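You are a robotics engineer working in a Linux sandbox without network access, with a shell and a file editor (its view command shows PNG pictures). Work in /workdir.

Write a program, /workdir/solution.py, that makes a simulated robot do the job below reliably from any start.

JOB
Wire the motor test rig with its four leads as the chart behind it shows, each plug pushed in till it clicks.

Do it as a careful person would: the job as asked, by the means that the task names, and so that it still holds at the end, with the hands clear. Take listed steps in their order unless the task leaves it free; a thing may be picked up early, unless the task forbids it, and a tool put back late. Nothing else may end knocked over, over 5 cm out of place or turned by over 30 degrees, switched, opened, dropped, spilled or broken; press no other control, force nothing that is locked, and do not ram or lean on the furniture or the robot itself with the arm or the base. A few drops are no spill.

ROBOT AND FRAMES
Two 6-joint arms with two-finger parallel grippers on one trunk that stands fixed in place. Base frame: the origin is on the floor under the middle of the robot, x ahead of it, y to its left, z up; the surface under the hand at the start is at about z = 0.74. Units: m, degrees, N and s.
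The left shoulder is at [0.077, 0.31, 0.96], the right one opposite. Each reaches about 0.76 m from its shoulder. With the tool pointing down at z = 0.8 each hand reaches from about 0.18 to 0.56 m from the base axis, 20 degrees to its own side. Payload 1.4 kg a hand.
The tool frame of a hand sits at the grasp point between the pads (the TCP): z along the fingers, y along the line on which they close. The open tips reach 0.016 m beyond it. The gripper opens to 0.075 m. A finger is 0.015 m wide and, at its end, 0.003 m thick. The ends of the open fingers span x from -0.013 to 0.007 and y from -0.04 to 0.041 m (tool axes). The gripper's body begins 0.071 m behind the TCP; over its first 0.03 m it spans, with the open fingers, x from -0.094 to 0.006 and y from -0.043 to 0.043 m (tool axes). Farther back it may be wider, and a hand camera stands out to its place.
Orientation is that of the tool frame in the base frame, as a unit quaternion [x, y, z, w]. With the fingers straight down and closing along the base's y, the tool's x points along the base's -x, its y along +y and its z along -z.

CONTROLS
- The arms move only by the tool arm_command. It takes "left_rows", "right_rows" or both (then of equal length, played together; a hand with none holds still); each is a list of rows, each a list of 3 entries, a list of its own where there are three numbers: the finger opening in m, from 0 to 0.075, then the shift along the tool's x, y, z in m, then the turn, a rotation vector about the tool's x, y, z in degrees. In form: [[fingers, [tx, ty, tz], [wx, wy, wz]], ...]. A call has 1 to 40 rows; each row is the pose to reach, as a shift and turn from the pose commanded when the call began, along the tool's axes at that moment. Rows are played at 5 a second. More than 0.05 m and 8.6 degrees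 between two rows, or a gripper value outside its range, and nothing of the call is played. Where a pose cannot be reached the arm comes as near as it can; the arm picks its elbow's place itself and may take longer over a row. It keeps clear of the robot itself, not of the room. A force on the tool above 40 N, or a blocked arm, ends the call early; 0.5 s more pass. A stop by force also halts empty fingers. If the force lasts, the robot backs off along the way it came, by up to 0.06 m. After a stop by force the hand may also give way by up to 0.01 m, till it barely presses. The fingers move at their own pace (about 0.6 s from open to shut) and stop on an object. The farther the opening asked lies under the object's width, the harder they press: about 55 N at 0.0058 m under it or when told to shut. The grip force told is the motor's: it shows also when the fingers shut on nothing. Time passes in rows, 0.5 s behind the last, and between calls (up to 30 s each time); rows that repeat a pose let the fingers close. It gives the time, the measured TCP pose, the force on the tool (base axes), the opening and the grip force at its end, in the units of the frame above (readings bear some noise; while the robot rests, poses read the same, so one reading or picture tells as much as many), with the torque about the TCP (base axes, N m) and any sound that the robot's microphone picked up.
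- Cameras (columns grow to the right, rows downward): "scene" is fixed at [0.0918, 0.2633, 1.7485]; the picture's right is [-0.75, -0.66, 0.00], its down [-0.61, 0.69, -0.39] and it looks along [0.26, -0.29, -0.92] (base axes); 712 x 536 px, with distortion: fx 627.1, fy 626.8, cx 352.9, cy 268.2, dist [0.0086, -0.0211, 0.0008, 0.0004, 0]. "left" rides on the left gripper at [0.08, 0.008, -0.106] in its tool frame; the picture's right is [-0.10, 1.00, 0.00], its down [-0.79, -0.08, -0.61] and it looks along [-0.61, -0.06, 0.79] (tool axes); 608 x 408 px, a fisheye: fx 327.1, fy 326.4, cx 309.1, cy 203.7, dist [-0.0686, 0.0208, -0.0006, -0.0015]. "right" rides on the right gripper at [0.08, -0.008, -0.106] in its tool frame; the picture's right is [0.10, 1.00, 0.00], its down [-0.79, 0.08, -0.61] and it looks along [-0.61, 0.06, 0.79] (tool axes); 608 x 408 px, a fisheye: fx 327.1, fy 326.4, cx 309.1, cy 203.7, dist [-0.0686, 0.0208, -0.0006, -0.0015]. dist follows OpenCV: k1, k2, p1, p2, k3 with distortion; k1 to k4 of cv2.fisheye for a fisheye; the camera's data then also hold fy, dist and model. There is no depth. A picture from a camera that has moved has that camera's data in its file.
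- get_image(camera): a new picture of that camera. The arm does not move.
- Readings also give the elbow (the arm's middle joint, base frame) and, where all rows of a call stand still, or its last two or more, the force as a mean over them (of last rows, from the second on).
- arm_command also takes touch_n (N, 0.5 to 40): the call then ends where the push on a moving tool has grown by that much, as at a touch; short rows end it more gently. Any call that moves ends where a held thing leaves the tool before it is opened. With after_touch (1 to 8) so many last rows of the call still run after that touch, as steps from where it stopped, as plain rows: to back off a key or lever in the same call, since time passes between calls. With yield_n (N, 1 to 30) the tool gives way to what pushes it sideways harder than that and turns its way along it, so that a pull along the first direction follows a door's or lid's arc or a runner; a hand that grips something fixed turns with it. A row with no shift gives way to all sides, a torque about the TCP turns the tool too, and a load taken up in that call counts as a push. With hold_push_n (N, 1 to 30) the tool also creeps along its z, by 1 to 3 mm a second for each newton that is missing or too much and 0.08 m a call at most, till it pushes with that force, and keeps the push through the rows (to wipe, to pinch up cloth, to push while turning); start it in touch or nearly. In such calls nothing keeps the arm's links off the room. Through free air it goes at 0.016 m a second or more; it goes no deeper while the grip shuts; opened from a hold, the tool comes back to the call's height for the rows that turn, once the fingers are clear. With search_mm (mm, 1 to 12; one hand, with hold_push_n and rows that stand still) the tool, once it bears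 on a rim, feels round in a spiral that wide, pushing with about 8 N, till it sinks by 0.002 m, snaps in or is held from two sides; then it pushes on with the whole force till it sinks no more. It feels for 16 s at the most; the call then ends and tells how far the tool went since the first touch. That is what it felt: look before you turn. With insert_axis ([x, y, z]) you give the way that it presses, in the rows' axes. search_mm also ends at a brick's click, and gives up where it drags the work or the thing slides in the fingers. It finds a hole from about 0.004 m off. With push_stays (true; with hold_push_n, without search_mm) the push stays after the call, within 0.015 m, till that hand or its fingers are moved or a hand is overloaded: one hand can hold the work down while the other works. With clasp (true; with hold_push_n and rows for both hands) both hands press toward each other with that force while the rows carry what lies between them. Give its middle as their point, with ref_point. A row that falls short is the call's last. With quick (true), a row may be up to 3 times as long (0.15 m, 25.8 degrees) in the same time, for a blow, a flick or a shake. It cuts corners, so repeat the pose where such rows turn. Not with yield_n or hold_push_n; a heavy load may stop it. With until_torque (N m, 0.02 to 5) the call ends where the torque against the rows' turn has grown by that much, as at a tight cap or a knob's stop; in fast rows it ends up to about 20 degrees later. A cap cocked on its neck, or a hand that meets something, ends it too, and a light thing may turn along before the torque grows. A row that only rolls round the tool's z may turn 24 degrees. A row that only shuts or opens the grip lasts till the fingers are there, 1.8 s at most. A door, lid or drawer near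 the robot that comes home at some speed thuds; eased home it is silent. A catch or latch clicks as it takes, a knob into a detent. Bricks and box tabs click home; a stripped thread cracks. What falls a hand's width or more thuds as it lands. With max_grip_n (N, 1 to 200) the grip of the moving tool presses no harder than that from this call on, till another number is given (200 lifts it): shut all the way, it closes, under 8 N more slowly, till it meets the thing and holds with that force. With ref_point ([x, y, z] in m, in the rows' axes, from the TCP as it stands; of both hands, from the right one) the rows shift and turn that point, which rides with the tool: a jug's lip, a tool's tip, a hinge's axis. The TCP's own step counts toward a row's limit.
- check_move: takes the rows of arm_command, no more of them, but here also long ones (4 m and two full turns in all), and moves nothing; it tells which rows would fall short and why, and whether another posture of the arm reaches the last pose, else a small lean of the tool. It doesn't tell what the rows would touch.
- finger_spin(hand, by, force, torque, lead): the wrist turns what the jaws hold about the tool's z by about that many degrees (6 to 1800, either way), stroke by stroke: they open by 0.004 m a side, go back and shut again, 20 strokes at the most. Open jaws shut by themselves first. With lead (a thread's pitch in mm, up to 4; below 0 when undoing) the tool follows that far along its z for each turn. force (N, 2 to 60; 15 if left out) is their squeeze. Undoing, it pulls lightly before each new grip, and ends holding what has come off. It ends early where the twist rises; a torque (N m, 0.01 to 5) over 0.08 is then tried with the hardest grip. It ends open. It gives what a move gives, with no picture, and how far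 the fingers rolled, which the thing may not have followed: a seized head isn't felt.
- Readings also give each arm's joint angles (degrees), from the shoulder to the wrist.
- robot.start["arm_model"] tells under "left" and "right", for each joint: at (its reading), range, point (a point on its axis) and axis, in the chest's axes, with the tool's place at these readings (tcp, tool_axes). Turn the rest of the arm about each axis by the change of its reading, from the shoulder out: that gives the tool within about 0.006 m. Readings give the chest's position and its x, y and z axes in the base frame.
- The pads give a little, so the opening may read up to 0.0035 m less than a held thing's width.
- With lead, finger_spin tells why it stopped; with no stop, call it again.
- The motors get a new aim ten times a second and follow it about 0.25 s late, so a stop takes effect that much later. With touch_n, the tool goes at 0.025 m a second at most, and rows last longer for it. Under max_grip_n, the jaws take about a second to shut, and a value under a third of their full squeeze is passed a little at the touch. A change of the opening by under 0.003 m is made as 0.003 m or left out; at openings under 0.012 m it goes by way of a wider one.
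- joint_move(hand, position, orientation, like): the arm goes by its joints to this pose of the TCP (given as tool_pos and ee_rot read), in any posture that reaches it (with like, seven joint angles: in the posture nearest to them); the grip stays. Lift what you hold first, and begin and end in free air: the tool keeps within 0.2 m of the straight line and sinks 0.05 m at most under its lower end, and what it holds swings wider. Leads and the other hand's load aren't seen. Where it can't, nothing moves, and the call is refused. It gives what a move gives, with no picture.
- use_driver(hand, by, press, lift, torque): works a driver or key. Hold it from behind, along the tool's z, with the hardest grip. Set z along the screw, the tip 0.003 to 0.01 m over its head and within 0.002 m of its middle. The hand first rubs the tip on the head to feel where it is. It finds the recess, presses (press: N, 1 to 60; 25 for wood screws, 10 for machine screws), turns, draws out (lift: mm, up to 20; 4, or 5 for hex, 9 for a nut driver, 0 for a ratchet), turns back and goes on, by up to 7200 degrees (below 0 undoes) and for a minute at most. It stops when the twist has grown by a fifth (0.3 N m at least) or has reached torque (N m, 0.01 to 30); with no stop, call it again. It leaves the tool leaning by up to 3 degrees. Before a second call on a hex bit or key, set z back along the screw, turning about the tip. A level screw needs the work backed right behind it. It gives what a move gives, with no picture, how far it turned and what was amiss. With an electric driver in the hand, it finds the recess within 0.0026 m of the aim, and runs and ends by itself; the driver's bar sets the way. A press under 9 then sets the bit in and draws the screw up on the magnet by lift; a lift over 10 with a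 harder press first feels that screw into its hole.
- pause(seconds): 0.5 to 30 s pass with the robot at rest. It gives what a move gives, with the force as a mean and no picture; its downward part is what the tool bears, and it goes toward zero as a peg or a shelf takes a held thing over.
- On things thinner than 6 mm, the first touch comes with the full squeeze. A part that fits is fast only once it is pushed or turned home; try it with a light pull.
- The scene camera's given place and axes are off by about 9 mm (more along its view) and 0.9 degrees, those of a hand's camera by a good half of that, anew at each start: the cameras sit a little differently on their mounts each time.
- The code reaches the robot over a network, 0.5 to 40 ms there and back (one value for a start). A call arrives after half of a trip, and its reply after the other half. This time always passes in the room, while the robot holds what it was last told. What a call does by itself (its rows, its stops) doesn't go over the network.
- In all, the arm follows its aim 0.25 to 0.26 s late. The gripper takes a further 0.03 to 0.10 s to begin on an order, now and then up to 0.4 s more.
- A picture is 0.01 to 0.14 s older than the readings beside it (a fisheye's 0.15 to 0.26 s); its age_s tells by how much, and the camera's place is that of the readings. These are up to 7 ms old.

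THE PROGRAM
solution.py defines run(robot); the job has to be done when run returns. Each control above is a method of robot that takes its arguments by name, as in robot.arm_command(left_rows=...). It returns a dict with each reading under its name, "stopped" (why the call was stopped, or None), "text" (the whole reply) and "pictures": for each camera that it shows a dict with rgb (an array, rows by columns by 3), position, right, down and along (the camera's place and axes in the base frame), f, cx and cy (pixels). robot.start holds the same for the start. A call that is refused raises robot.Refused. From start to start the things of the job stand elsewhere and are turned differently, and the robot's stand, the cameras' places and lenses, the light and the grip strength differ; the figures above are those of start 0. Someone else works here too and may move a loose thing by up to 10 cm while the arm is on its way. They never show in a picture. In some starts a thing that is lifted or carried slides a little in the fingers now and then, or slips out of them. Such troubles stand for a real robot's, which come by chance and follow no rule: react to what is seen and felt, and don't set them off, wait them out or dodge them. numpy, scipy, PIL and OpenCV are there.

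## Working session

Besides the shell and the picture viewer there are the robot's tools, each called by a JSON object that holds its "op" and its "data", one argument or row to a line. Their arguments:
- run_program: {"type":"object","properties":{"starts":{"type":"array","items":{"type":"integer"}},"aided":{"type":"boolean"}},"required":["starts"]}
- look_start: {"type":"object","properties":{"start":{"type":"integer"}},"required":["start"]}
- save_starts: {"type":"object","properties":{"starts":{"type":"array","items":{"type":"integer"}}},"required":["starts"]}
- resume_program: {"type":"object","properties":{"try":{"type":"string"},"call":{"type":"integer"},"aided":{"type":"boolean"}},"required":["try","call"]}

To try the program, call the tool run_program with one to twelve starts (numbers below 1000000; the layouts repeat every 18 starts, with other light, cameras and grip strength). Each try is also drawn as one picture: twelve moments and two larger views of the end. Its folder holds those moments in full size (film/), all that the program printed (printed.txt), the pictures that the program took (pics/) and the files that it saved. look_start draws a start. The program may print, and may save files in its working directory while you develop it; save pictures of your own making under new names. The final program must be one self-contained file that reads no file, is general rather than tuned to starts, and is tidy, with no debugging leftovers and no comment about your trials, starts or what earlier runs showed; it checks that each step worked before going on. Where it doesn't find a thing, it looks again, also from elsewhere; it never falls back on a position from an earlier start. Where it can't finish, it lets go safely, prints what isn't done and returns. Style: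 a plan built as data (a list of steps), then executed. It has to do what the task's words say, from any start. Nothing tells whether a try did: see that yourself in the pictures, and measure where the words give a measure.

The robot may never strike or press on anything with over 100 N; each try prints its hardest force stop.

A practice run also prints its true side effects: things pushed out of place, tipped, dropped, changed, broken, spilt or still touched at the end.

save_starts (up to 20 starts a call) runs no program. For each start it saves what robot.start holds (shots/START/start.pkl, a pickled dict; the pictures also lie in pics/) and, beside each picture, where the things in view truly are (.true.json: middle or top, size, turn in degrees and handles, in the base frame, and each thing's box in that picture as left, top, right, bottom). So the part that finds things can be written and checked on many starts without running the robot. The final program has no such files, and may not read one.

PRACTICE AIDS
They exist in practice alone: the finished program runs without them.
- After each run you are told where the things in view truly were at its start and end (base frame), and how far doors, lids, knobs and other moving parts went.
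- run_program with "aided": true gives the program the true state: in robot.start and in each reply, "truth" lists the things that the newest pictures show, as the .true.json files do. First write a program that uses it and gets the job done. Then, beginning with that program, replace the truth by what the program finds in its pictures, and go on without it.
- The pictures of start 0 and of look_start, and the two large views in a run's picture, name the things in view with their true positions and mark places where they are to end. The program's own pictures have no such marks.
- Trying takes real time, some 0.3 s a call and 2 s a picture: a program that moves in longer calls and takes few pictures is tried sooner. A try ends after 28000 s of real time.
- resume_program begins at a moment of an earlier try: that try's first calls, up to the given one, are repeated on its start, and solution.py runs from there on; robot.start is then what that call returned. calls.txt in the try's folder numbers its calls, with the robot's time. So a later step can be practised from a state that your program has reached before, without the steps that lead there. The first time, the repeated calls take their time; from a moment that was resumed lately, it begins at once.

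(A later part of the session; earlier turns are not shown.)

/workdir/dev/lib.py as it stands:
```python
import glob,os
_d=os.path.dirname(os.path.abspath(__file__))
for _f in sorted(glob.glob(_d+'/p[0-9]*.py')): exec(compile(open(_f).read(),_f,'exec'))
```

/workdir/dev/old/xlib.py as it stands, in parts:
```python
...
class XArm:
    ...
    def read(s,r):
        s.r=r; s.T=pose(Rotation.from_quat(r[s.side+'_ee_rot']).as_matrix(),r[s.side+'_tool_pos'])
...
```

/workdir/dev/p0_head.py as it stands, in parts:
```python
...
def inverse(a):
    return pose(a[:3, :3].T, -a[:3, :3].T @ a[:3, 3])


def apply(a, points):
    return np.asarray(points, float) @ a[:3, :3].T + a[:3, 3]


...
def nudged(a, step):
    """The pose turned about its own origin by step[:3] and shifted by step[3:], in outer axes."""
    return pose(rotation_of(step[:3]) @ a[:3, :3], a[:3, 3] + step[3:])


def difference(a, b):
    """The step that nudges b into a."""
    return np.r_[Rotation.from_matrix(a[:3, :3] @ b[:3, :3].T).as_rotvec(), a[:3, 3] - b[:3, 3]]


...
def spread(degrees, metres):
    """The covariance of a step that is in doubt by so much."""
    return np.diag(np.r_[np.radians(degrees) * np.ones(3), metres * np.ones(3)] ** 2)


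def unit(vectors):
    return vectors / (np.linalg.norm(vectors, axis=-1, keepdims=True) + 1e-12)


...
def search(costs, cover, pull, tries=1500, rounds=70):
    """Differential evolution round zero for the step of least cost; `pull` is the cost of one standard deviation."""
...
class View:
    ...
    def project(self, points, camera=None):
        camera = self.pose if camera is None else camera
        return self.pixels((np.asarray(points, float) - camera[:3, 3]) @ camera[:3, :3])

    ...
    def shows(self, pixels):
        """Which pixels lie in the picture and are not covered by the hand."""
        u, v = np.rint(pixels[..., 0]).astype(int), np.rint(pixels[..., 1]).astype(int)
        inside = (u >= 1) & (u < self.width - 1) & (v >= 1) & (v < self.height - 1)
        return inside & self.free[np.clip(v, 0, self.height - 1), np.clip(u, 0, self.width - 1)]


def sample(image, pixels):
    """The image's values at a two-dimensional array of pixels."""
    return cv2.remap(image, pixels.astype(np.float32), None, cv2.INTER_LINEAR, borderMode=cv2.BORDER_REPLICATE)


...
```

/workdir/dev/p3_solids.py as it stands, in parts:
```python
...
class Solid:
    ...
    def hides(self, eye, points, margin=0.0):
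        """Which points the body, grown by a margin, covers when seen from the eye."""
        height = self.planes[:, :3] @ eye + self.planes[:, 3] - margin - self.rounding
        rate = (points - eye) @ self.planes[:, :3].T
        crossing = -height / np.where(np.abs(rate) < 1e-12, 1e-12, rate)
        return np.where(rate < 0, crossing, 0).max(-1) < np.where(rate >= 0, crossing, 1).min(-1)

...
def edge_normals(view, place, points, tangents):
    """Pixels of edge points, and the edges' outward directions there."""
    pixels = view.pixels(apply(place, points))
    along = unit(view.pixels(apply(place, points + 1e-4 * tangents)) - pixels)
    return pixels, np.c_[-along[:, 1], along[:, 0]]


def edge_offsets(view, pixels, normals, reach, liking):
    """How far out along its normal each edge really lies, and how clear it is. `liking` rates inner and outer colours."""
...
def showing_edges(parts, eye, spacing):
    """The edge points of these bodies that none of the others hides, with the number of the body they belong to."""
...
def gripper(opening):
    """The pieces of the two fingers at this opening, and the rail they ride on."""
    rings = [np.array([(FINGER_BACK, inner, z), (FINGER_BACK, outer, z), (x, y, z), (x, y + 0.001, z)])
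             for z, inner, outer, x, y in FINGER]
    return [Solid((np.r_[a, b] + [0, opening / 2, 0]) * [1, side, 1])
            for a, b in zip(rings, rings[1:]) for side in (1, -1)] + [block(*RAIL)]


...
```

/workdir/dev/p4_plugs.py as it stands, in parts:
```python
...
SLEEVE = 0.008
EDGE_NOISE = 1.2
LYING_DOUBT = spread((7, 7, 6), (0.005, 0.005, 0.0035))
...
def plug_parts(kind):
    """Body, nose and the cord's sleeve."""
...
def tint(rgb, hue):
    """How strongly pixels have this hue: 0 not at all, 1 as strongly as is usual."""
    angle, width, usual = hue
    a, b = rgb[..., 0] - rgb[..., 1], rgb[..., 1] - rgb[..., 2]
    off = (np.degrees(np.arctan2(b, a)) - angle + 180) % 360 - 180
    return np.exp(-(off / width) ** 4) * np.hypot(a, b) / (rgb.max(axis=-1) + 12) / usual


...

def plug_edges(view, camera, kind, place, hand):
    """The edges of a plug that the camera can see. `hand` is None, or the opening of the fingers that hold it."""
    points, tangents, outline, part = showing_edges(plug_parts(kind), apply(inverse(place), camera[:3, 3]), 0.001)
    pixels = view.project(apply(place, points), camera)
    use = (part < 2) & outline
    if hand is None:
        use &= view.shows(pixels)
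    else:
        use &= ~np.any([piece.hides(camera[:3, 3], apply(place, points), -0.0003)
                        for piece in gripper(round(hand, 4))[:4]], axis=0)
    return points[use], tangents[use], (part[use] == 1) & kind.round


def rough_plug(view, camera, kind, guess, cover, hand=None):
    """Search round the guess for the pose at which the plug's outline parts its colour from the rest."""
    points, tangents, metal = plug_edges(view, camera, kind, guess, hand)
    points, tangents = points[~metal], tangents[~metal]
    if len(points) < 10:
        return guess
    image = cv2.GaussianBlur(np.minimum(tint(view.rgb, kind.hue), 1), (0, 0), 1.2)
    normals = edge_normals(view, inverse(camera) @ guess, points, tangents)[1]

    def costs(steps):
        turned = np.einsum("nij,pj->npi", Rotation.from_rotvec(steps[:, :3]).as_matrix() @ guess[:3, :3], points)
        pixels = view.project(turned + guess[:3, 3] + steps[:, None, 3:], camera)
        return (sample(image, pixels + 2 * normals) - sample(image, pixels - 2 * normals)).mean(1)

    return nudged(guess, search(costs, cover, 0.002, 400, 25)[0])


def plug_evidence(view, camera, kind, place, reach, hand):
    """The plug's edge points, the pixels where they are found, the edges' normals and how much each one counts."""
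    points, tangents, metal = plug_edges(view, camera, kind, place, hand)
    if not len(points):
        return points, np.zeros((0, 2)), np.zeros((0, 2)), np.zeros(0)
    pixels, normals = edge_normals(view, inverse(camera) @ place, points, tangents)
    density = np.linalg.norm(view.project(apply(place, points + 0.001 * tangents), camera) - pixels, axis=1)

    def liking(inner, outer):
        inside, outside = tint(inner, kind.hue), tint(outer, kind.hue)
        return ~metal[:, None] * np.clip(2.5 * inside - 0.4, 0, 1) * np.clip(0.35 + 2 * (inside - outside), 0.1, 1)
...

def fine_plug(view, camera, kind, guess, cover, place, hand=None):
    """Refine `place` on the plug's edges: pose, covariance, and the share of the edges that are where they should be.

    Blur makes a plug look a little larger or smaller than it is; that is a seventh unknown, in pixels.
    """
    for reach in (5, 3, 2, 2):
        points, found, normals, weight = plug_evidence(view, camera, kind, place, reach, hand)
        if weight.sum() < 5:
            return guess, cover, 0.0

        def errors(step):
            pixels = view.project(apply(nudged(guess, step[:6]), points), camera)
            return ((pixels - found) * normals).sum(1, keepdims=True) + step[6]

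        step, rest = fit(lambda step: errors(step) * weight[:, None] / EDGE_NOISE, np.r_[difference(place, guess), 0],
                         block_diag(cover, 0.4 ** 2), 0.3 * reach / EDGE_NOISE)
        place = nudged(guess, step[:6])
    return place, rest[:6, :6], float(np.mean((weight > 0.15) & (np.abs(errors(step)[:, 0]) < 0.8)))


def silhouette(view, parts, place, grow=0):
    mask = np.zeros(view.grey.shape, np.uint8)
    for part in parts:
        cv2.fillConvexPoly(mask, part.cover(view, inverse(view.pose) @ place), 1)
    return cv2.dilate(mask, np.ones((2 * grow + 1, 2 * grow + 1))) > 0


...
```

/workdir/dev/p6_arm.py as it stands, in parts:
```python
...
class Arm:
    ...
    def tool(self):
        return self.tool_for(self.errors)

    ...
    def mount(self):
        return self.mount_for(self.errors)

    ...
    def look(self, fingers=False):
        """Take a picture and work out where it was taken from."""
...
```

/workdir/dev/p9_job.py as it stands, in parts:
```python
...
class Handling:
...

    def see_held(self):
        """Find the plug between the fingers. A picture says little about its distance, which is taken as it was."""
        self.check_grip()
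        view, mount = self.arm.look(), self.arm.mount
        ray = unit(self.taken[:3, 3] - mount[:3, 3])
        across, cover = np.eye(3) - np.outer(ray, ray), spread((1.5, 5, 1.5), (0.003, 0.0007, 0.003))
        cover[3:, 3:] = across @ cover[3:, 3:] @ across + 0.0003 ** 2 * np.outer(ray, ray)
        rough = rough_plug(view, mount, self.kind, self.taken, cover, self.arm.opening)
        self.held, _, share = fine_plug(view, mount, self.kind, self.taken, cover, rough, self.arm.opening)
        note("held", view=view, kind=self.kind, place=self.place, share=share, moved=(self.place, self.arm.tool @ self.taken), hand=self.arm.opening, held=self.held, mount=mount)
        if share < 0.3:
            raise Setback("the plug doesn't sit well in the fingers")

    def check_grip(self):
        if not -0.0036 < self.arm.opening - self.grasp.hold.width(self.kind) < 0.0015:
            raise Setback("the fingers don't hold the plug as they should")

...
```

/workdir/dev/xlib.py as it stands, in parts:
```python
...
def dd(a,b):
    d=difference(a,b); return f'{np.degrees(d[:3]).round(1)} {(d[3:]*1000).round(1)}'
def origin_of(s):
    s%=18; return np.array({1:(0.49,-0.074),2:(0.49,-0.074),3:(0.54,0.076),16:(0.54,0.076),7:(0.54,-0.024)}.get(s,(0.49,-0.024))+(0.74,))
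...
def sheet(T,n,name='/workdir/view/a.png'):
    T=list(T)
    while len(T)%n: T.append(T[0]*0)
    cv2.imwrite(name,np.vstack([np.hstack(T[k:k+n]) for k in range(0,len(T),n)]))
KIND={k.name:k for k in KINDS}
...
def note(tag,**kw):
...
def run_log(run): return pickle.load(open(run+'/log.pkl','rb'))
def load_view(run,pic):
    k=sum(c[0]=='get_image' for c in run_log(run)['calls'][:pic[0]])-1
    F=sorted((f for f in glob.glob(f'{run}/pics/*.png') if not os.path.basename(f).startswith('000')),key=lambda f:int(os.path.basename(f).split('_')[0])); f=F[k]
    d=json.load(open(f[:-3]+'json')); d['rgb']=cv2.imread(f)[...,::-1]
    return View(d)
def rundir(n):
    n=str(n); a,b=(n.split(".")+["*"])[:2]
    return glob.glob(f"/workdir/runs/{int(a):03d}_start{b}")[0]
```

View /workdir/view/a.png

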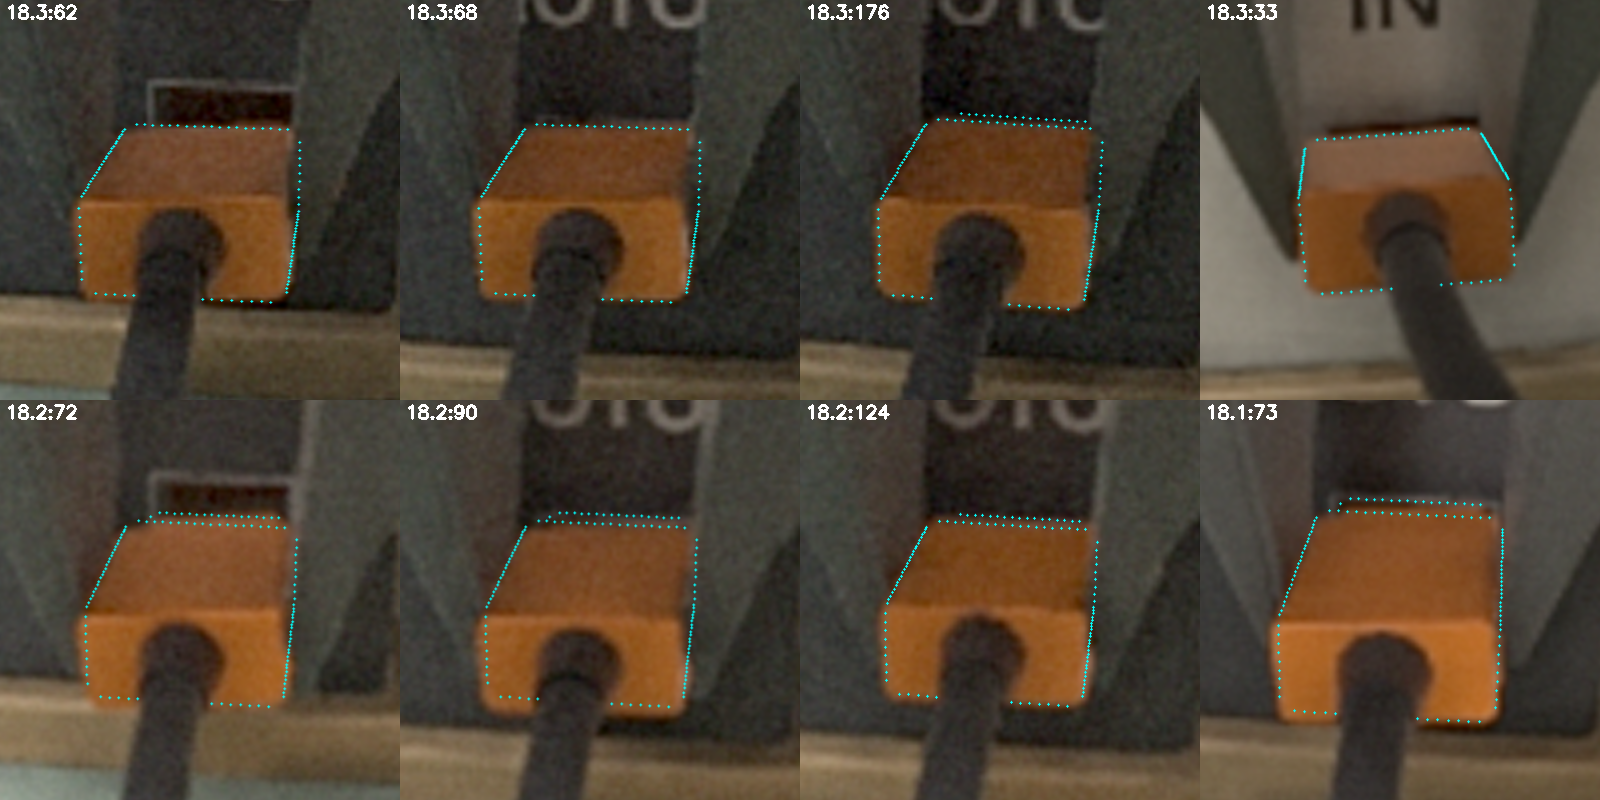

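```bash
cd /workdir/dev; python - <<'E'
s=open('p4_plugs.py').read()
s=s.replace('''def silhouette(''','''def find_held(view, mount, kind, taken, opening):
    """The pose of a plug in the tool frame, and the share of its edges that agree. It was gripped in the pose `taken`.

    A picture says little about the plug's distance, so that is left nearly as it was.
    """
    ray, axes = unit(taken[:3, 3] - mount[:3, 3]), taken[:3, :3]
    across, cover = np.eye(3) - np.outer(ray, ray), spread((1 if kind.round else 6, 5, 1.5), (0.003, 0.0007, 0.003))
    cover[:3, :3] = axes @ cover[:3, :3] @ axes.T
    cover[3:, 3:] = across @ cover[3:, 3:] @ across + 0.0006 ** 2 * np.outer(ray, ray)
    place, _, share = fine_plug(view, mount, kind, taken, cover, rough_plug(view, mount, kind, taken, cover, opening), opening)
    return place, share


def silhouette(''')
open('p4_plugs.py','w').write(s)
s=open('p9_job.py').read()
a=s.index('    def see_held'); b=s.index('        note("held"')
s=s[:a]+'''    def see_held(self):
        self.check_grip()
        view = self.arm.look()
        self.held, share = find_held(view, self.arm.mount, self.kind, self.taken, self.arm.opening)
'''+s[b:].replace("mount=mount","mount=self.arm.mount")
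open('p9_job.py','w').write(s)
E
cat > t7.py <<'E'
# refit held plugs offline
from xlib import *
runs=[rundir(a) for a in sys.argv[1].split(',')]; T=[]; want=eval(sys.argv[2]) if len(sys.argv)>2 else []
for run in runs:
    D=run_log(run); line=''
    for e in D['log']:
        if e['tag']=='grip': print(line); line=run[-9:]+f" {e['n']}:"
        if e['tag']=='held':
            v=load_view(run,e['pic']); k=KIND[e['kind']]; tool=e['place']@inverse(e['held']); taken=inverse(tool)@e['moved'][1]
            h,share=find_held(v,e['mount'],k,taken,e['hand']); d=difference(tool@h,tool@taken); o=difference(e['place'],tool@taken)
            if len(line)<175: line+=f" {np.degrees(d[0]):.1f}/{np.degrees(d[1]):.1f}({np.degrees(o[0]):.1f}) s{share:.2f}"
            if (int(run.split('start')[-1]),e['n']) in want:
                v.pose=e['mount']; z=4; im=cv2.resize((255*(v.rgb/230).clip(0,1)**0.7).astype(np.uint8),None,fx=z,fy=z,interpolation=cv2.INTER_CUBIC)
                pts,found,nor,w=plug_evidence(v,v.pose,k,h,2,e['hand'])
                for u in np.rint((v.project(apply(h,pts))+0.5)*z-0.5).astype(int): cv2.circle(im,tuple(u),1,(0,255,255),-1)
                for u,ww in zip(np.rint((found+0.5)*z-0.5).astype(int),w): cv2.circle(im,tuple(u),1,(255,0,0) if ww>0.5 else (0,0,255),-1)
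                c=(v.project(apply(h,[-0.012,0,0]))+0.5)*z; T.append(np.ascontiguousarray(cv2.getRectSubPix(im,(400,400),tuple(c))[::-1,::-1,::-1]))
    print(line)
if T: sheet(T,min(4,len(T)))
E
python t7.py 18.1,18.2,18.3,18.4,17.0 "[(3,62),(3,70),(2,72),(1,67),(1,75),(0,188),(0,198),(4,52)]" | grep .
```

```text
18_start1 33: -0.6/-0.5(-0.4) s0.75 -0.8/-0.7(-0.5) s0.82
18_start1 62: -6.7/-2.9(-1.3) s0.69 -6.1/6.9(-1.9) s0.59 -5.8/-2.3(-2.0) s0.63 -5.2/-2.2(-2.8) s0.64 -3.8/-0.6(-2.1) s0.65 -4.4/-1.1(-2.0) s0.74
18_start2 38: -0.6/0.4(-0.3) s0.72 -0.5/-0.2(-0.3) s0.75
18_start2 67: -8.0/0.8(-1.7) s0.76 -7.2/0.9(-1.9) s0.73 -4.6/1.0(-1.9) s0.74 -3.1/2.4(-1.2) s0.77
18_start3 24: -0.5/-3.7(-0.4) s0.92 -0.0/-0.3(-0.0) s0.97
18_start3 57: -5.8/-0.3(-2.6) s0.97 -6.7/-0.4(-2.7) s0.95 -6.1/-0.4(-2.5) s0.89 -5.2/-0.2(-2.7) s0.95 -4.8/-0.5(-2.6) s1.00 -5.3/-1.5(-1.5) s0.71 -3.2/-0.8(-1.6) s0.79 -2.6/-3.2(-1.2) s0.73
18_start4 16: -0.8/0.5(-0.5) s0.92 -1.2/0.2(-0.7) s0.86
18_start4 49: -3.7/-0.4(-1.4) s0.69 -3.4/-0.1(-1.7) s0.76 -2.9/-0.8(-1.0) s0.66 -2.4/-0.6(-1.4) s0.76
17_start0 21: -0.5/-1.3(-0.1) s0.98 -0.4/-1.5(-0.1) s0.98
17_start0 107:
17_start0 132:
17_start0 153:
17_start0 183: -5.6/-0.5(-0.4) s0.96 -5.5/-0.1(-0.4) s0.96 -2.5/-1.9(-0.4) s0.84 -2.6/-7.5(-0.1) s0.65 -2.2/-2.1(-0.3) s0.86 -2.8/-1.3(-0.1) s0.78 -1.0/-1.8(-0.2) s0.84
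17_start0 265: -2.0/-0.0(-0.3) s0.70 -0.7/0.1(-0.3) s0.74
17_start0 293: 0.7/-0.1(0.2) s0.68 -0.2/-0.2(-0.1) s0.75 0.1/0.1(-0.2) s0.61
17_start0 336: -0.0/-1.0(0.0) s0.73 -0.0/-2.0(0.0) s0.70 -0.0/-0.9(-0.0) s0.79
17_start0 379: 0.0/0.8(0.0) s0.94 -0.0/-1.1(-0.0) s0.97
17_start0 410: 0.2/9.2(0.1) s0.56 0.3/8.7(0.0) s0.57 0.5/9.0(0.0) s0.54
17_start0 453:
17_start0 492:
```

View /workdir/view/a.png

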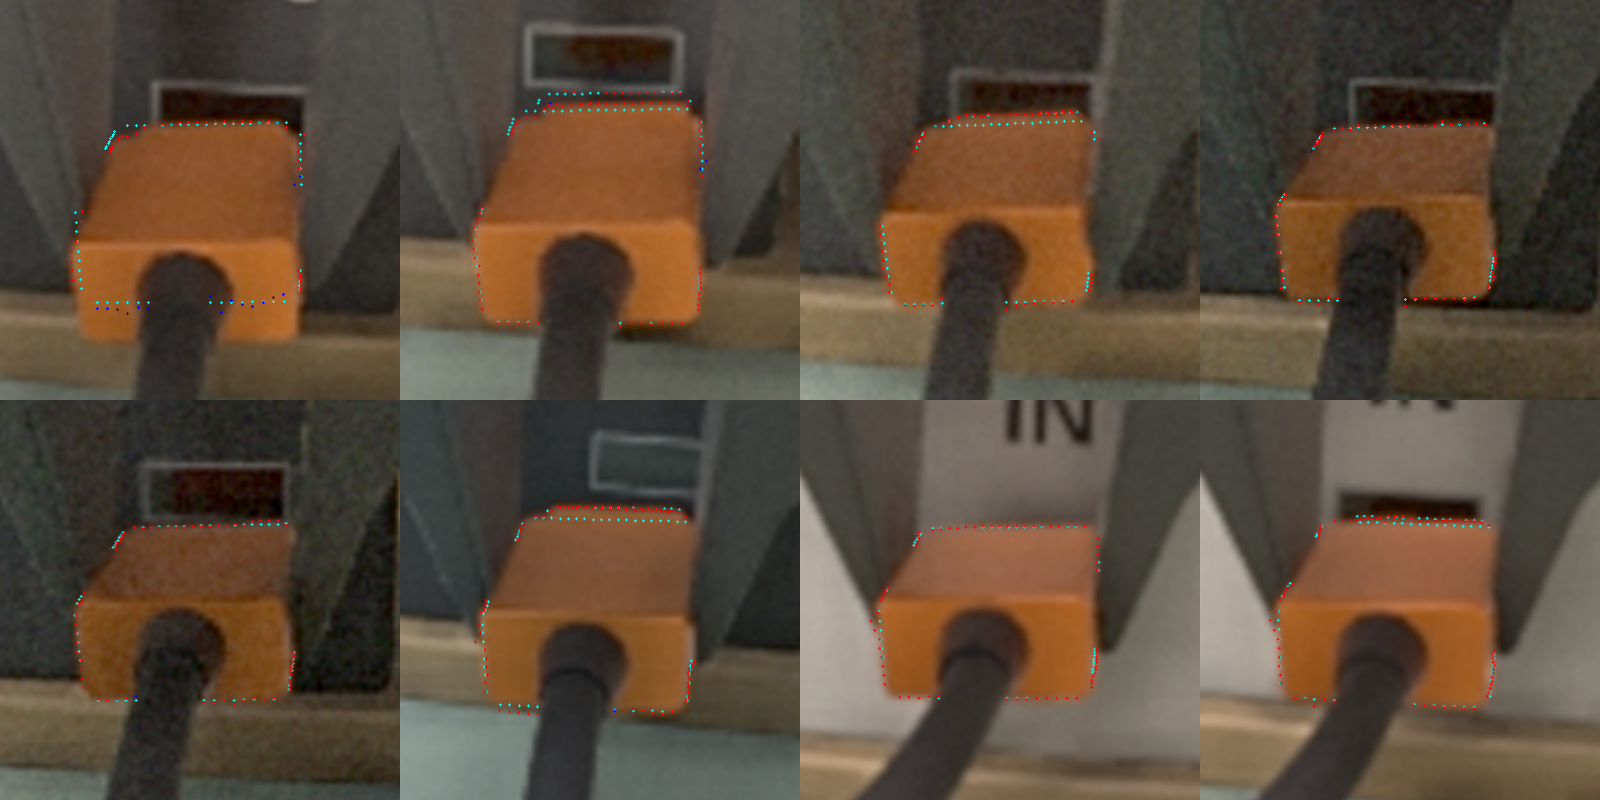

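```bash
cd /workdir/dev; cat > t8.py <<'E'
from xlib import *
run=rundir('18.1'); D=run_log(run)
for e in D['log']:
    if e['tag']=='held' and 62<e['n']<80:
        v=load_view(run,e['pic']); k=KIND[e['kind']]; tool=e['place']@inverse(e['held']); taken=inverse(tool)@e['moved'][1]; mount=e['mount']
        ray, axes = unit(taken[:3, 3] - mount[:3, 3]), taken[:3, :3]
        across, cover = np.eye(3) - np.outer(ray, ray), spread((6, 5, 1.5), (0.003, 0.0007, 0.003))
        cover[:3, :3] = axes @ cover[:3, :3] @ axes.T
        cover[3:, 3:] = across @ cover[3:, 3:] @ across + 0.0006 ** 2 * np.outer(ray, ray)
        r=rough_plug(v,mount,k,taken,cover,e['hand']); f,_,sh=fine_plug(v,mount,k,taken,cover,r,e['hand'])
        print(e['n'],dd(tool@r,tool@taken),dd(tool@f,tool@taken),sh,'| run',dd(e['place'],tool@taken),true_near and [t['tilt'] for t in D['calls'][e['n']-1][2]['truth'] if t['name']=='black lead plug'], np.degrees(-(tool@taken)[2,0]).round(1), len(plug_edges(v,mount,k,taken,e['hand'])[0]))
E
python t8.py; awk '$1>=52 && $1<=67' ../runs/018_start1/notes.txt | cut -c1-150
```

```text
65 [-4.7  5.8  0.1] [ 0.4 -0.7  1.7] [-6.7 -2.9 -0.2] [0.4 0.  1. ] 0.6896551724137931 | run [-1.3 -1.6  0. ] [ 0.4 -0.1  0.8] [89, 90] -0.1 121
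67 [-6.1  4.9  0.5] [ 0.3 -0.5  1.5] [-6.1  6.9  0.2] [ 0.5 -0.1  1. ] 0.5875 | run [-1.9  0.6  0.1] [ 0.1 -0.2  0.2] [88, 90] 1.4 121
75 [-5.   5.6 -0.5] [ 0.4 -0.8  1.7] [-5.8 -2.3 -0.2] [0.4 0.  0.9] 0.632183908045977 | run [-2.   0.3 -0.3] [ 0.1 -0.3  0.2] [89, 90] 0.1 120
52 survey m12 mot(-66,-91,39) sig(-67,-134,-14) sig(-51,-75,-13) pow(-89,-213,25) sup(-41,36,37)
52 grasp motor lead right at(-66,-91,39) H32/-23 op29 as0 en0 c0.82 socket=DRIVER MOTOR
54 lying m8 moved[-7.2 -2.  -2.8] [-2.   0.8  1. ] tool[ 1.5 -0.1  2.9] [-4.8 -4.2 62.3] T[-0.  -0.  -1.6] -0 85 sh0.85
59 lying m3 moved[-0.7 -0.2 -0. ] [-0.2 -0.   0.2] tool[ 0.2 -0.1  0.1] [ 0.7 -0.5 13.9] T[-0.3 -0.  -1.3] -0 85 sh0.80
61 lying m0 moved[-0.2 -0.5  0.2] [ 0.2 -0.1 -0.3] tool[-0.3 -0.  -0.1] [ 0.8 -0.2  1. ] T[-0.  -0.1 -1.7] -0 85 sh0.82
62 grip opening=0.0205
65 held m10 share=0.538 moved[-1.3 -1.6  0. ] [ 0.4 -0.1  0.8] T[ 1.1  0.1 -1.1] 0 89
67 held m10 share=0.59 moved[-1.9  0.6  0.1] [ 0.1 -0.2  0.2] T[ 1.1 -0.5 -0.7] -0 88
67 dry at[-0.8  2.  -0. ] [-7.9  1.4  0.2]
```

```bash
cd /workdir/dev; python - <<'E'
s=open('p4_plugs.py').read()
a=s.index('def plug_edges('); b=s.index('def fine_plug(')
s=s[:a]+'''def plug_edges(view, camera, kind, place, hand):
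    """The visible outline of a plug's coloured part: points, their pixels, outward normals and share of the outline.

    `hand` is None, or the opening of the fingers that hold the plug.
    """
    parts, eye = plug_parts(kind), apply(inverse(place), camera[:3, 3])
    points, tangents, outline, part = showing_edges(parts, eye, 0.001)
    pixels, normals = edge_normals(view, inverse(camera) @ place, points, tangents)
    if kind.round:
        use = outline & (part == 0)
    else:
        beyond = points + 0.05 * unit(points - eye)
        use = outline & ((part == 0) & ~parts[1].hides(eye, beyond) | (part == 1) & ~parts[0].hides(eye, beyond))
    if hand is None:
        use &= view.shows(pixels)
    else:
        use &= ~np.any([piece.hides(camera[:3, 3], apply(place, points), -0.0003)
                        for piece in gripper(round(hand, 4))[:4]], axis=0)
    lengths = np.linalg.norm(view.project(apply(place, points + 0.001 * tangents), camera) - pixels, axis=1)
    return points[use], pixels[use], normals[use], lengths[use]


def rough_plug(view, camera, kind, guess, cover, hand=None):
    """Search round the guess for the pose at which the plug's outline parts its colour from the rest."""
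    points, _, normals, lengths = plug_edges(view, camera, kind, guess, hand)
    if len(points) < 10:
        return guess
    image = cv2.GaussianBlur(np.minimum(tint(view.rgb, kind.hue), 1), (0, 0), 1.5)

    def costs(steps):
        turned = np.einsum("nij,pj->npi", Rotation.from_rotvec(steps[:, :3]).as_matrix() @ guess[:3, :3], points)
        pixels = view.project(turned + guess[:3, 3] + steps[:, None, 3:], camera)
        return (sample(image, pixels + 2.5 * normals) - sample(image, pixels - 2.5 * normals)) @ lengths / lengths.sum()

    return nudged(guess, search(costs, cover, 0.002, 500, 30)[0])


def plug_evidence(view, camera, kind, place, reach, hand):
    """The plug's edge points, the pixels where they are found, the edges' normals and how much each one counts."""
    points, pixels, normals, lengths = plug_edges(view, camera, kind, place, hand)
    if not len(points):
        return points, pixels, normals, lengths

    def liking(inner, outer):
        inside, outside = tint(inner, kind.hue), tint(outer, kind.hue)
        return np.clip(2.5 * inside - 0.4, 0, 1) * np.clip(0.35 + 2 * (inside - outside), 0.1, 1)

    offsets, clarity = edge_offsets(view, pixels, normals, reach, liking)
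    return points, pixels + normals * offsets[:, None], normals, np.clip(clarity / 8 - 0.3, 0, 1) * np.sqrt(lengths / 2.5)


'''+s[b:]
open('p4_plugs.py','w').write(s)
E
python t7.py 18.1,18.2,18.3,18.4,17.0,17.2,17.3 "[(1,67),(1,75),(0,413),(0,339),(0,382),(0,268),(0,296),(2,324)]" | grep :.
```

```text
18_start1 33: -0.7/-0.5(-0.4) s0.84 -0.7/-0.8(-0.5) s0.97
18_start1 62: -6.6/-0.0(-1.3) s1.00 -6.3/0.1(-1.9) s0.96 -5.9/0.1(-2.0) s0.97 -5.3/0.2(-2.8) s0.97 -4.3/-0.6(-2.1) s0.96 -4.5/-1.2(-2.0) s0.92
18_start2 38: -0.5/0.5(-0.3) s0.92 -0.4/-0.3(-0.3) s0.94
18_start2 67: -7.4/0.5(-1.7) s0.97 -6.9/0.9(-1.9) s0.91 -4.6/0.9(-1.9) s0.98 -2.8/2.3(-1.2) s0.96
18_start3 24: -0.5/-3.2(-0.4) s0.84 -0.0/-0.3(-0.0) s0.97
18_start3 57: -6.2/0.3(-2.6) s0.96 -6.8/0.1(-2.7) s0.94 -5.6/0.1(-2.5) s0.93 -5.0/0.5(-2.7) s0.94 -4.5/-0.2(-2.6) s1.00 -5.4/-1.4(-1.5) s0.83 -3.4/-0.8(-1.6) s0.95 -3.0/-2.8(-1.2) s0.67
18_start4 16: -0.7/0.6(-0.5) s0.94 -1.0/0.3(-0.7) s0.97
18_start4 49: -4.1/-0.8(-1.4) s0.92 -3.2/-0.1(-1.7) s0.97 -2.6/-0.7(-1.0) s0.87 -2.4/-0.7(-1.4) s0.98
17_start0 21: -0.5/-0.9(-0.1) s1.00 -0.1/-1.1(-0.1) s0.93
17_start0 183: -4.7/1.0(-0.4) s0.91 -5.1/0.8(-0.4) s0.96 -3.1/-2.0(-0.4) s0.90 -3.1/-2.5(-0.1) s0.93 -2.0/-2.1(-0.3) s0.98 -3.0/-1.5(-0.1) s0.90 -1.1/-1.8(-0.2) s0.95
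17_start0 265: -2.1/-0.2(-0.3) s0.92 -0.8/0.0(-0.3) s0.95
17_start0 293: 0.4/-0.2(0.2) s0.92 -0.3/-0.3(-0.1) s0.95 -0.6/-0.5(-0.2) s0.94
17_start0 336: -0.0/-0.9(0.0) s0.75 -0.0/-0.7(0.0) s0.73 0.0/5.9(-0.0) s0.26
17_start0 379: 0.0/0.9(0.0) s0.94 -0.0/-1.1(-0.0) s0.94
17_start0 410: 0.4/-0.3(0.1) s0.90 0.1/-0.1(0.0) s0.90 -0.1/0.3(0.0) s0.98
17_start2 21: 0.1/-0.3(-0.1) s0.88 1.4/0.0(-0.1) s0.99
17_start2 252: 0.5/0.1(0.1) s0.91 0.3/-0.5(0.1) s0.92
17_start2 282: 1.0/-0.6(-0.0) s0.91
17_start2 308: 4.8/-0.2(0.4) s0.95 4.7/0.0(0.5) s0.87 3.8/0.6(0.5) s0.86 4.9/-0.2(0.5) s0.83 3.4/-1.0(0.5) s0.90 2.6/-1.0(0.7) s0.93 2.6/-0.9(0.5) s0.90 2.7/-1.5(0.4) s0.93 2.0/-1.0(0.6) s0.91
17_start2 415: 0.0/0.3(0.0) s0.82 0.0/0.4(0.0) s0.85
17_start2 450: 0.0/0.5(0.0) s1.00 0.0/-0.7(0.0) s1.00
17_start3 23: 0.3/-0.2(0.0) s0.96 0.2/-0.2(0.0) s0.97
17_start3 56: -8.0/0.6(-0.2) s0.76
17_start3 112: 0.4/-4.4(-0.1) s0.88 -0.4/-1.0(-0.1) s0.91
17_start3 144: 0.0/-2.5(0.0) s0.60 -0.0/-0.6(0.0) s0.64
17_start3 263: 1.4/-0.1(0.4) s0.84 1.5/-0.1(0.5) s0.85 0.5/6.3(0.2) s0.92 0.7/9.8(-0.1) s0.95 0.3/4.4(0.0) s0.94 0.8/5.3(0.1) s0.95 0.7/9.7(0.2) s0.78 0.9/8.0(-0.0) s0.92
```

View /workdir/view/a.png

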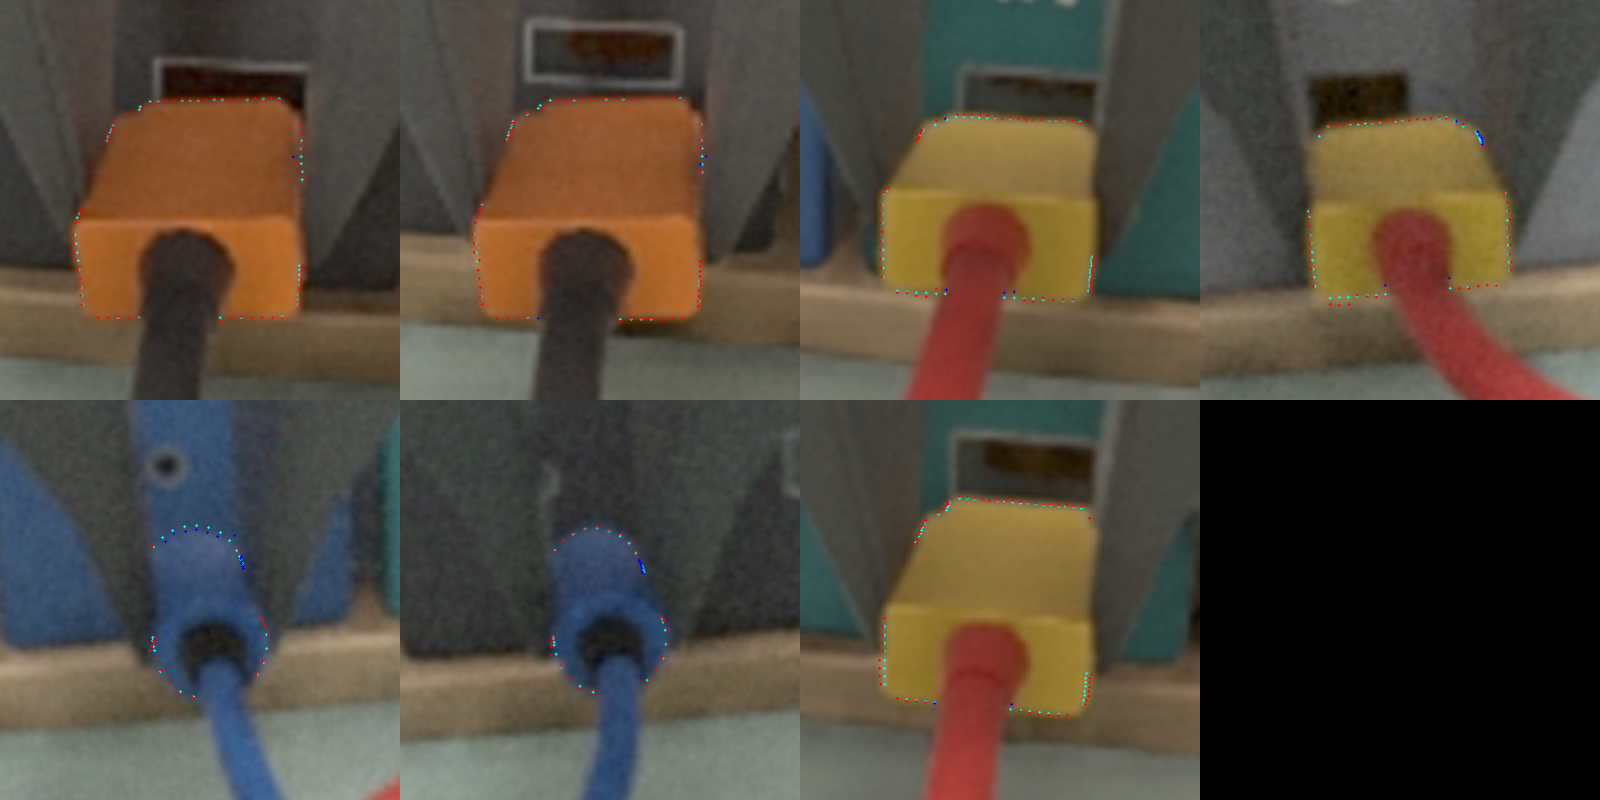

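```bash
cd /workdir/dev; sed -i 's/+ 0.0006 \*\* 2 \* np.outer(ray, ray)/+ HELD_DEPTH ** 2 * np.outer(ray, ray)/; s/^EDGE_NOISE = 1.2/EDGE_NOISE = 1.2\nHELD_DEPTH = 0.0006/' p4_plugs.py
cat > t9.py <<'E'
from xlib import *
import collections
runs=[r for a in sys.argv[1].split(',') for r in sorted(glob.glob(f'/workdir/runs/{int(a):03d}_start*'))]
S=collections.defaultdict(list)
for run in runs:
    D=run_log(run); o=origin_of(int(run.split('start')[-1])); c=0
    for e in D['log']:
        if e['tag']=='grip': c=0
        if e['tag']=='held':
            c+=1
            if c!=2: continue
            v=load_view(run,e['pic']); k=KIND[e['kind']]; tool=e['place']@inverse(e['held']); taken=inverse(tool)@e['moved'][1]
            for d in (0.0006,0.0015,0.004):
                lib.HELD_DEPTH=d; h,share=find_held(v,e['mount'],k,taken,e['hand']); c3=apply(tool@h,[(k.nose[0]-0.036)/2,0,0])+o
                t=min([t for t in D['calls'][e['n']-1][2]['truth'] if 'plug' in t['name']],key=lambda t:np.linalg.norm(c3-t['centre']))
                S[k.name,d].append(np.r_[(c3-t['centre'])*1000,np.degrees(np.arccos((tool@h)[2,0]))*0+np.degrees(-(tool@h)[2,0])-(90-t['tilt'])])
for k,v in S.items(): print(k,len(v),np.mean(v,0).round(2),np.std(v,0).round(2))
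E
python t9.py 16,17,18
```

```text
('black', 0.0006) 19 [ 1.25  0.14 -1.15 -0.66] [0.64 0.35 0.35 0.36]
('black', 0.0015) 19 [ 0.99  0.12 -1.05 -0.63] [0.65 0.36 0.34 0.35]
('black', 0.004) 19 [ 0.26  0.05 -0.69 -0.98] [0.8  0.38 0.47 1.81]
('red', 0.0006) 14 [ 0.76 -0.05 -1.1  -0.69] [1.01 0.37 0.32 0.35]
('red', 0.0015) 14 [ 0.28 -0.05 -0.91 -0.61] [0.87 0.37 0.32 0.36]
('red', 0.004) 14 [-0.95 -0.07 -0.43 -0.49] [0.45 0.39 0.37 0.36]
('blue', 0.0006) 8 [ 2.36 -0.32  0.21  0.43] [1.71 0.54 2.88 3.33]
('blue', 0.0015) 8 [ 2.32 -0.37  0.46  0.55] [1.74 0.53 2.88 3.  ]
('blue', 0.004) 8 [ 1.9  -0.34  0.46  0.49] [2.18 0.53 2.88 2.16]
```

```bash
cd /workdir/dev; sed -i 's/HELD_DEPTH \*\* 2/0.0015 ** 2/; /^HELD_DEPTH/d' p4_plugs.py
cat > t9.py <<'E'
from xlib import *
runs=[r for a in sys.argv[1].split(',') for r in sorted(glob.glob(f'/workdir/runs/{int(a):03d}_start*'))]; T=[]
for run in runs:
    D=run_log(run); o=origin_of(int(run.split('start')[-1]))
    for e in D['log']:
        if e['tag']=='held' and e['kind']=='blue':
            v=load_view(run,e['pic']); k=KIND[e['kind']]; tool=e['place']@inverse(e['held']); taken=inverse(tool)@e['moved'][1]
            h,share=find_held(v,e['mount'],k,taken,e['hand']); c3=apply(tool@h,[(k.nose[0]-0.036)/2,0,0])+o
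            t=min([t for t in D['calls'][e['n']-1][2]['truth'] if 'plug' in t['name']],key=lambda t:np.linalg.norm(c3-t['centre']))
            print(run[-9:],e['n'],round(e['place'][1,3],2),((c3-t['centre'])*1000).round(1),(np.degrees(-(tool@h)[2,0])-(90-t['tilt'])).round(1),round(share,2),dd(tool@h,tool@taken))
            if e['place'][1,3]>0.1:
                v.pose=e['mount']; z=4; im=cv2.resize((255*(v.rgb/230).clip(0,1)**0.7).astype(np.uint8),None,fx=z,fy=z,interpolation=cv2.INTER_CUBIC)
                pts,found,nor,w=plug_evidence(v,v.pose,k,h,2,e['hand'])
                for u in np.rint((v.project(apply(h,pts))+0.5)*z-0.5).astype(int): cv2.circle(im,tuple(u),1,(0,255,255),-1)
                c=(v.project(apply(h,[-0.012,0,0]))+0.5)*z; T.append(np.ascontiguousarray(cv2.getRectSubPix(im,(260,300),tuple(c))[::-1,::-1,::-1]))
sheet(T,min(6,len(T)))
E
python t9.py 16,17
```

```text
16_start0 270 0.14 [ 4.6 -0.5 -2.7] -0.4 0.65 [ 0.  -0.4  0.3] [-0.3 -0.2  0.3]
16_start0 272 0.13 [ 6.2 -0.2 -0.2] 8.3 0.21 [0.1 8.4 0.4] [ 0.3 -0.3  0.8]
17_start0 339 0.13 [ 1.4 -0.1 -0.6] -1.5 0.74 [-0.  -1.  -0.1] [ 0.2 -0.1  1. ]
17_start0 341 0.13 [ 0.8 -1.2 -1.1] -0.3 0.88 [0.  0.1 0.2] [-0.  -0.1  0.2]
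17_start0 351 0.14 [0.5 0.2 1.2] 7.7 0.06 [0.  8.4 0.2] [0.3 0.2 0.5]
17_start0 382 -0.04 [ 1.8 -0.1 -1.4] 0.9 0.94 [ 0.   0.9 -0.1] [-0.1 -0.1  0.3]
17_start0 384 -0.03 [ 2.1 -0.6 -1.1] -1.3 0.97 [-0.  -1.   0.1] [-0.2 -0.1  0.5]
17_start2 418 0.13 [ 1.5 -0.6 -0.6] 0.8 0.82 [ 0.   0.4 -0.1] [-0.1 -0.1  0.4]
17_start2 420 0.13 [ 1.1 -0.3 -0.6] 0.2 0.89 [ 0.   0.3 -0.1] [-0.2 -0.1  0.2]
17_start2 453 -0.04 [ 2.6  0.5 -1.4] 0.2 1.0 [ 0.   0.5 -0.3] [ 0.1 -0.1  0.6]
17_start2 455 -0.03 [ 1.7  0.3 -1.7] -0.6 1.0 [ 0.  -0.7 -0.4] [ 0.1 -0.1  0.7]
17_start3 147 0.13 [ 1.4  0.3 -0.4] -3.3 0.58 [ 0.  -2.5  0.2] [ 0.2 -0.1  1.6]
17_start3 149 0.13 [ 3.5 -1.   7.7] -1.5 0.65 [-0.  -0.5  0.1] [ 2.4 -0.6  8.6]
17_start4 377 0.13 [ 1.9 -0.3  0.2] -3.4 0.61 [ 0.  -1.6  0.2] [0.3 0.2 1.8]
17_start4 379 0.13 [ 2.6 -0.5  1.5] -0.5 0.54 [ 0.   1.8 -0.5] [ 0.7 -0.4  1.9]
17_start4 405 -0.03 [ 0.7  0.1 -0.6] 0.6 1.0 [ 0.   1.1 -0.2] [ 0.1 -0.1  1. ]
17_start4 407 -0.03 [ 0.4  0.4 -0.8] 0.1 0.91 [ 0.  -0.1 -0.2] [ 0.  -0.1  1. ]
```

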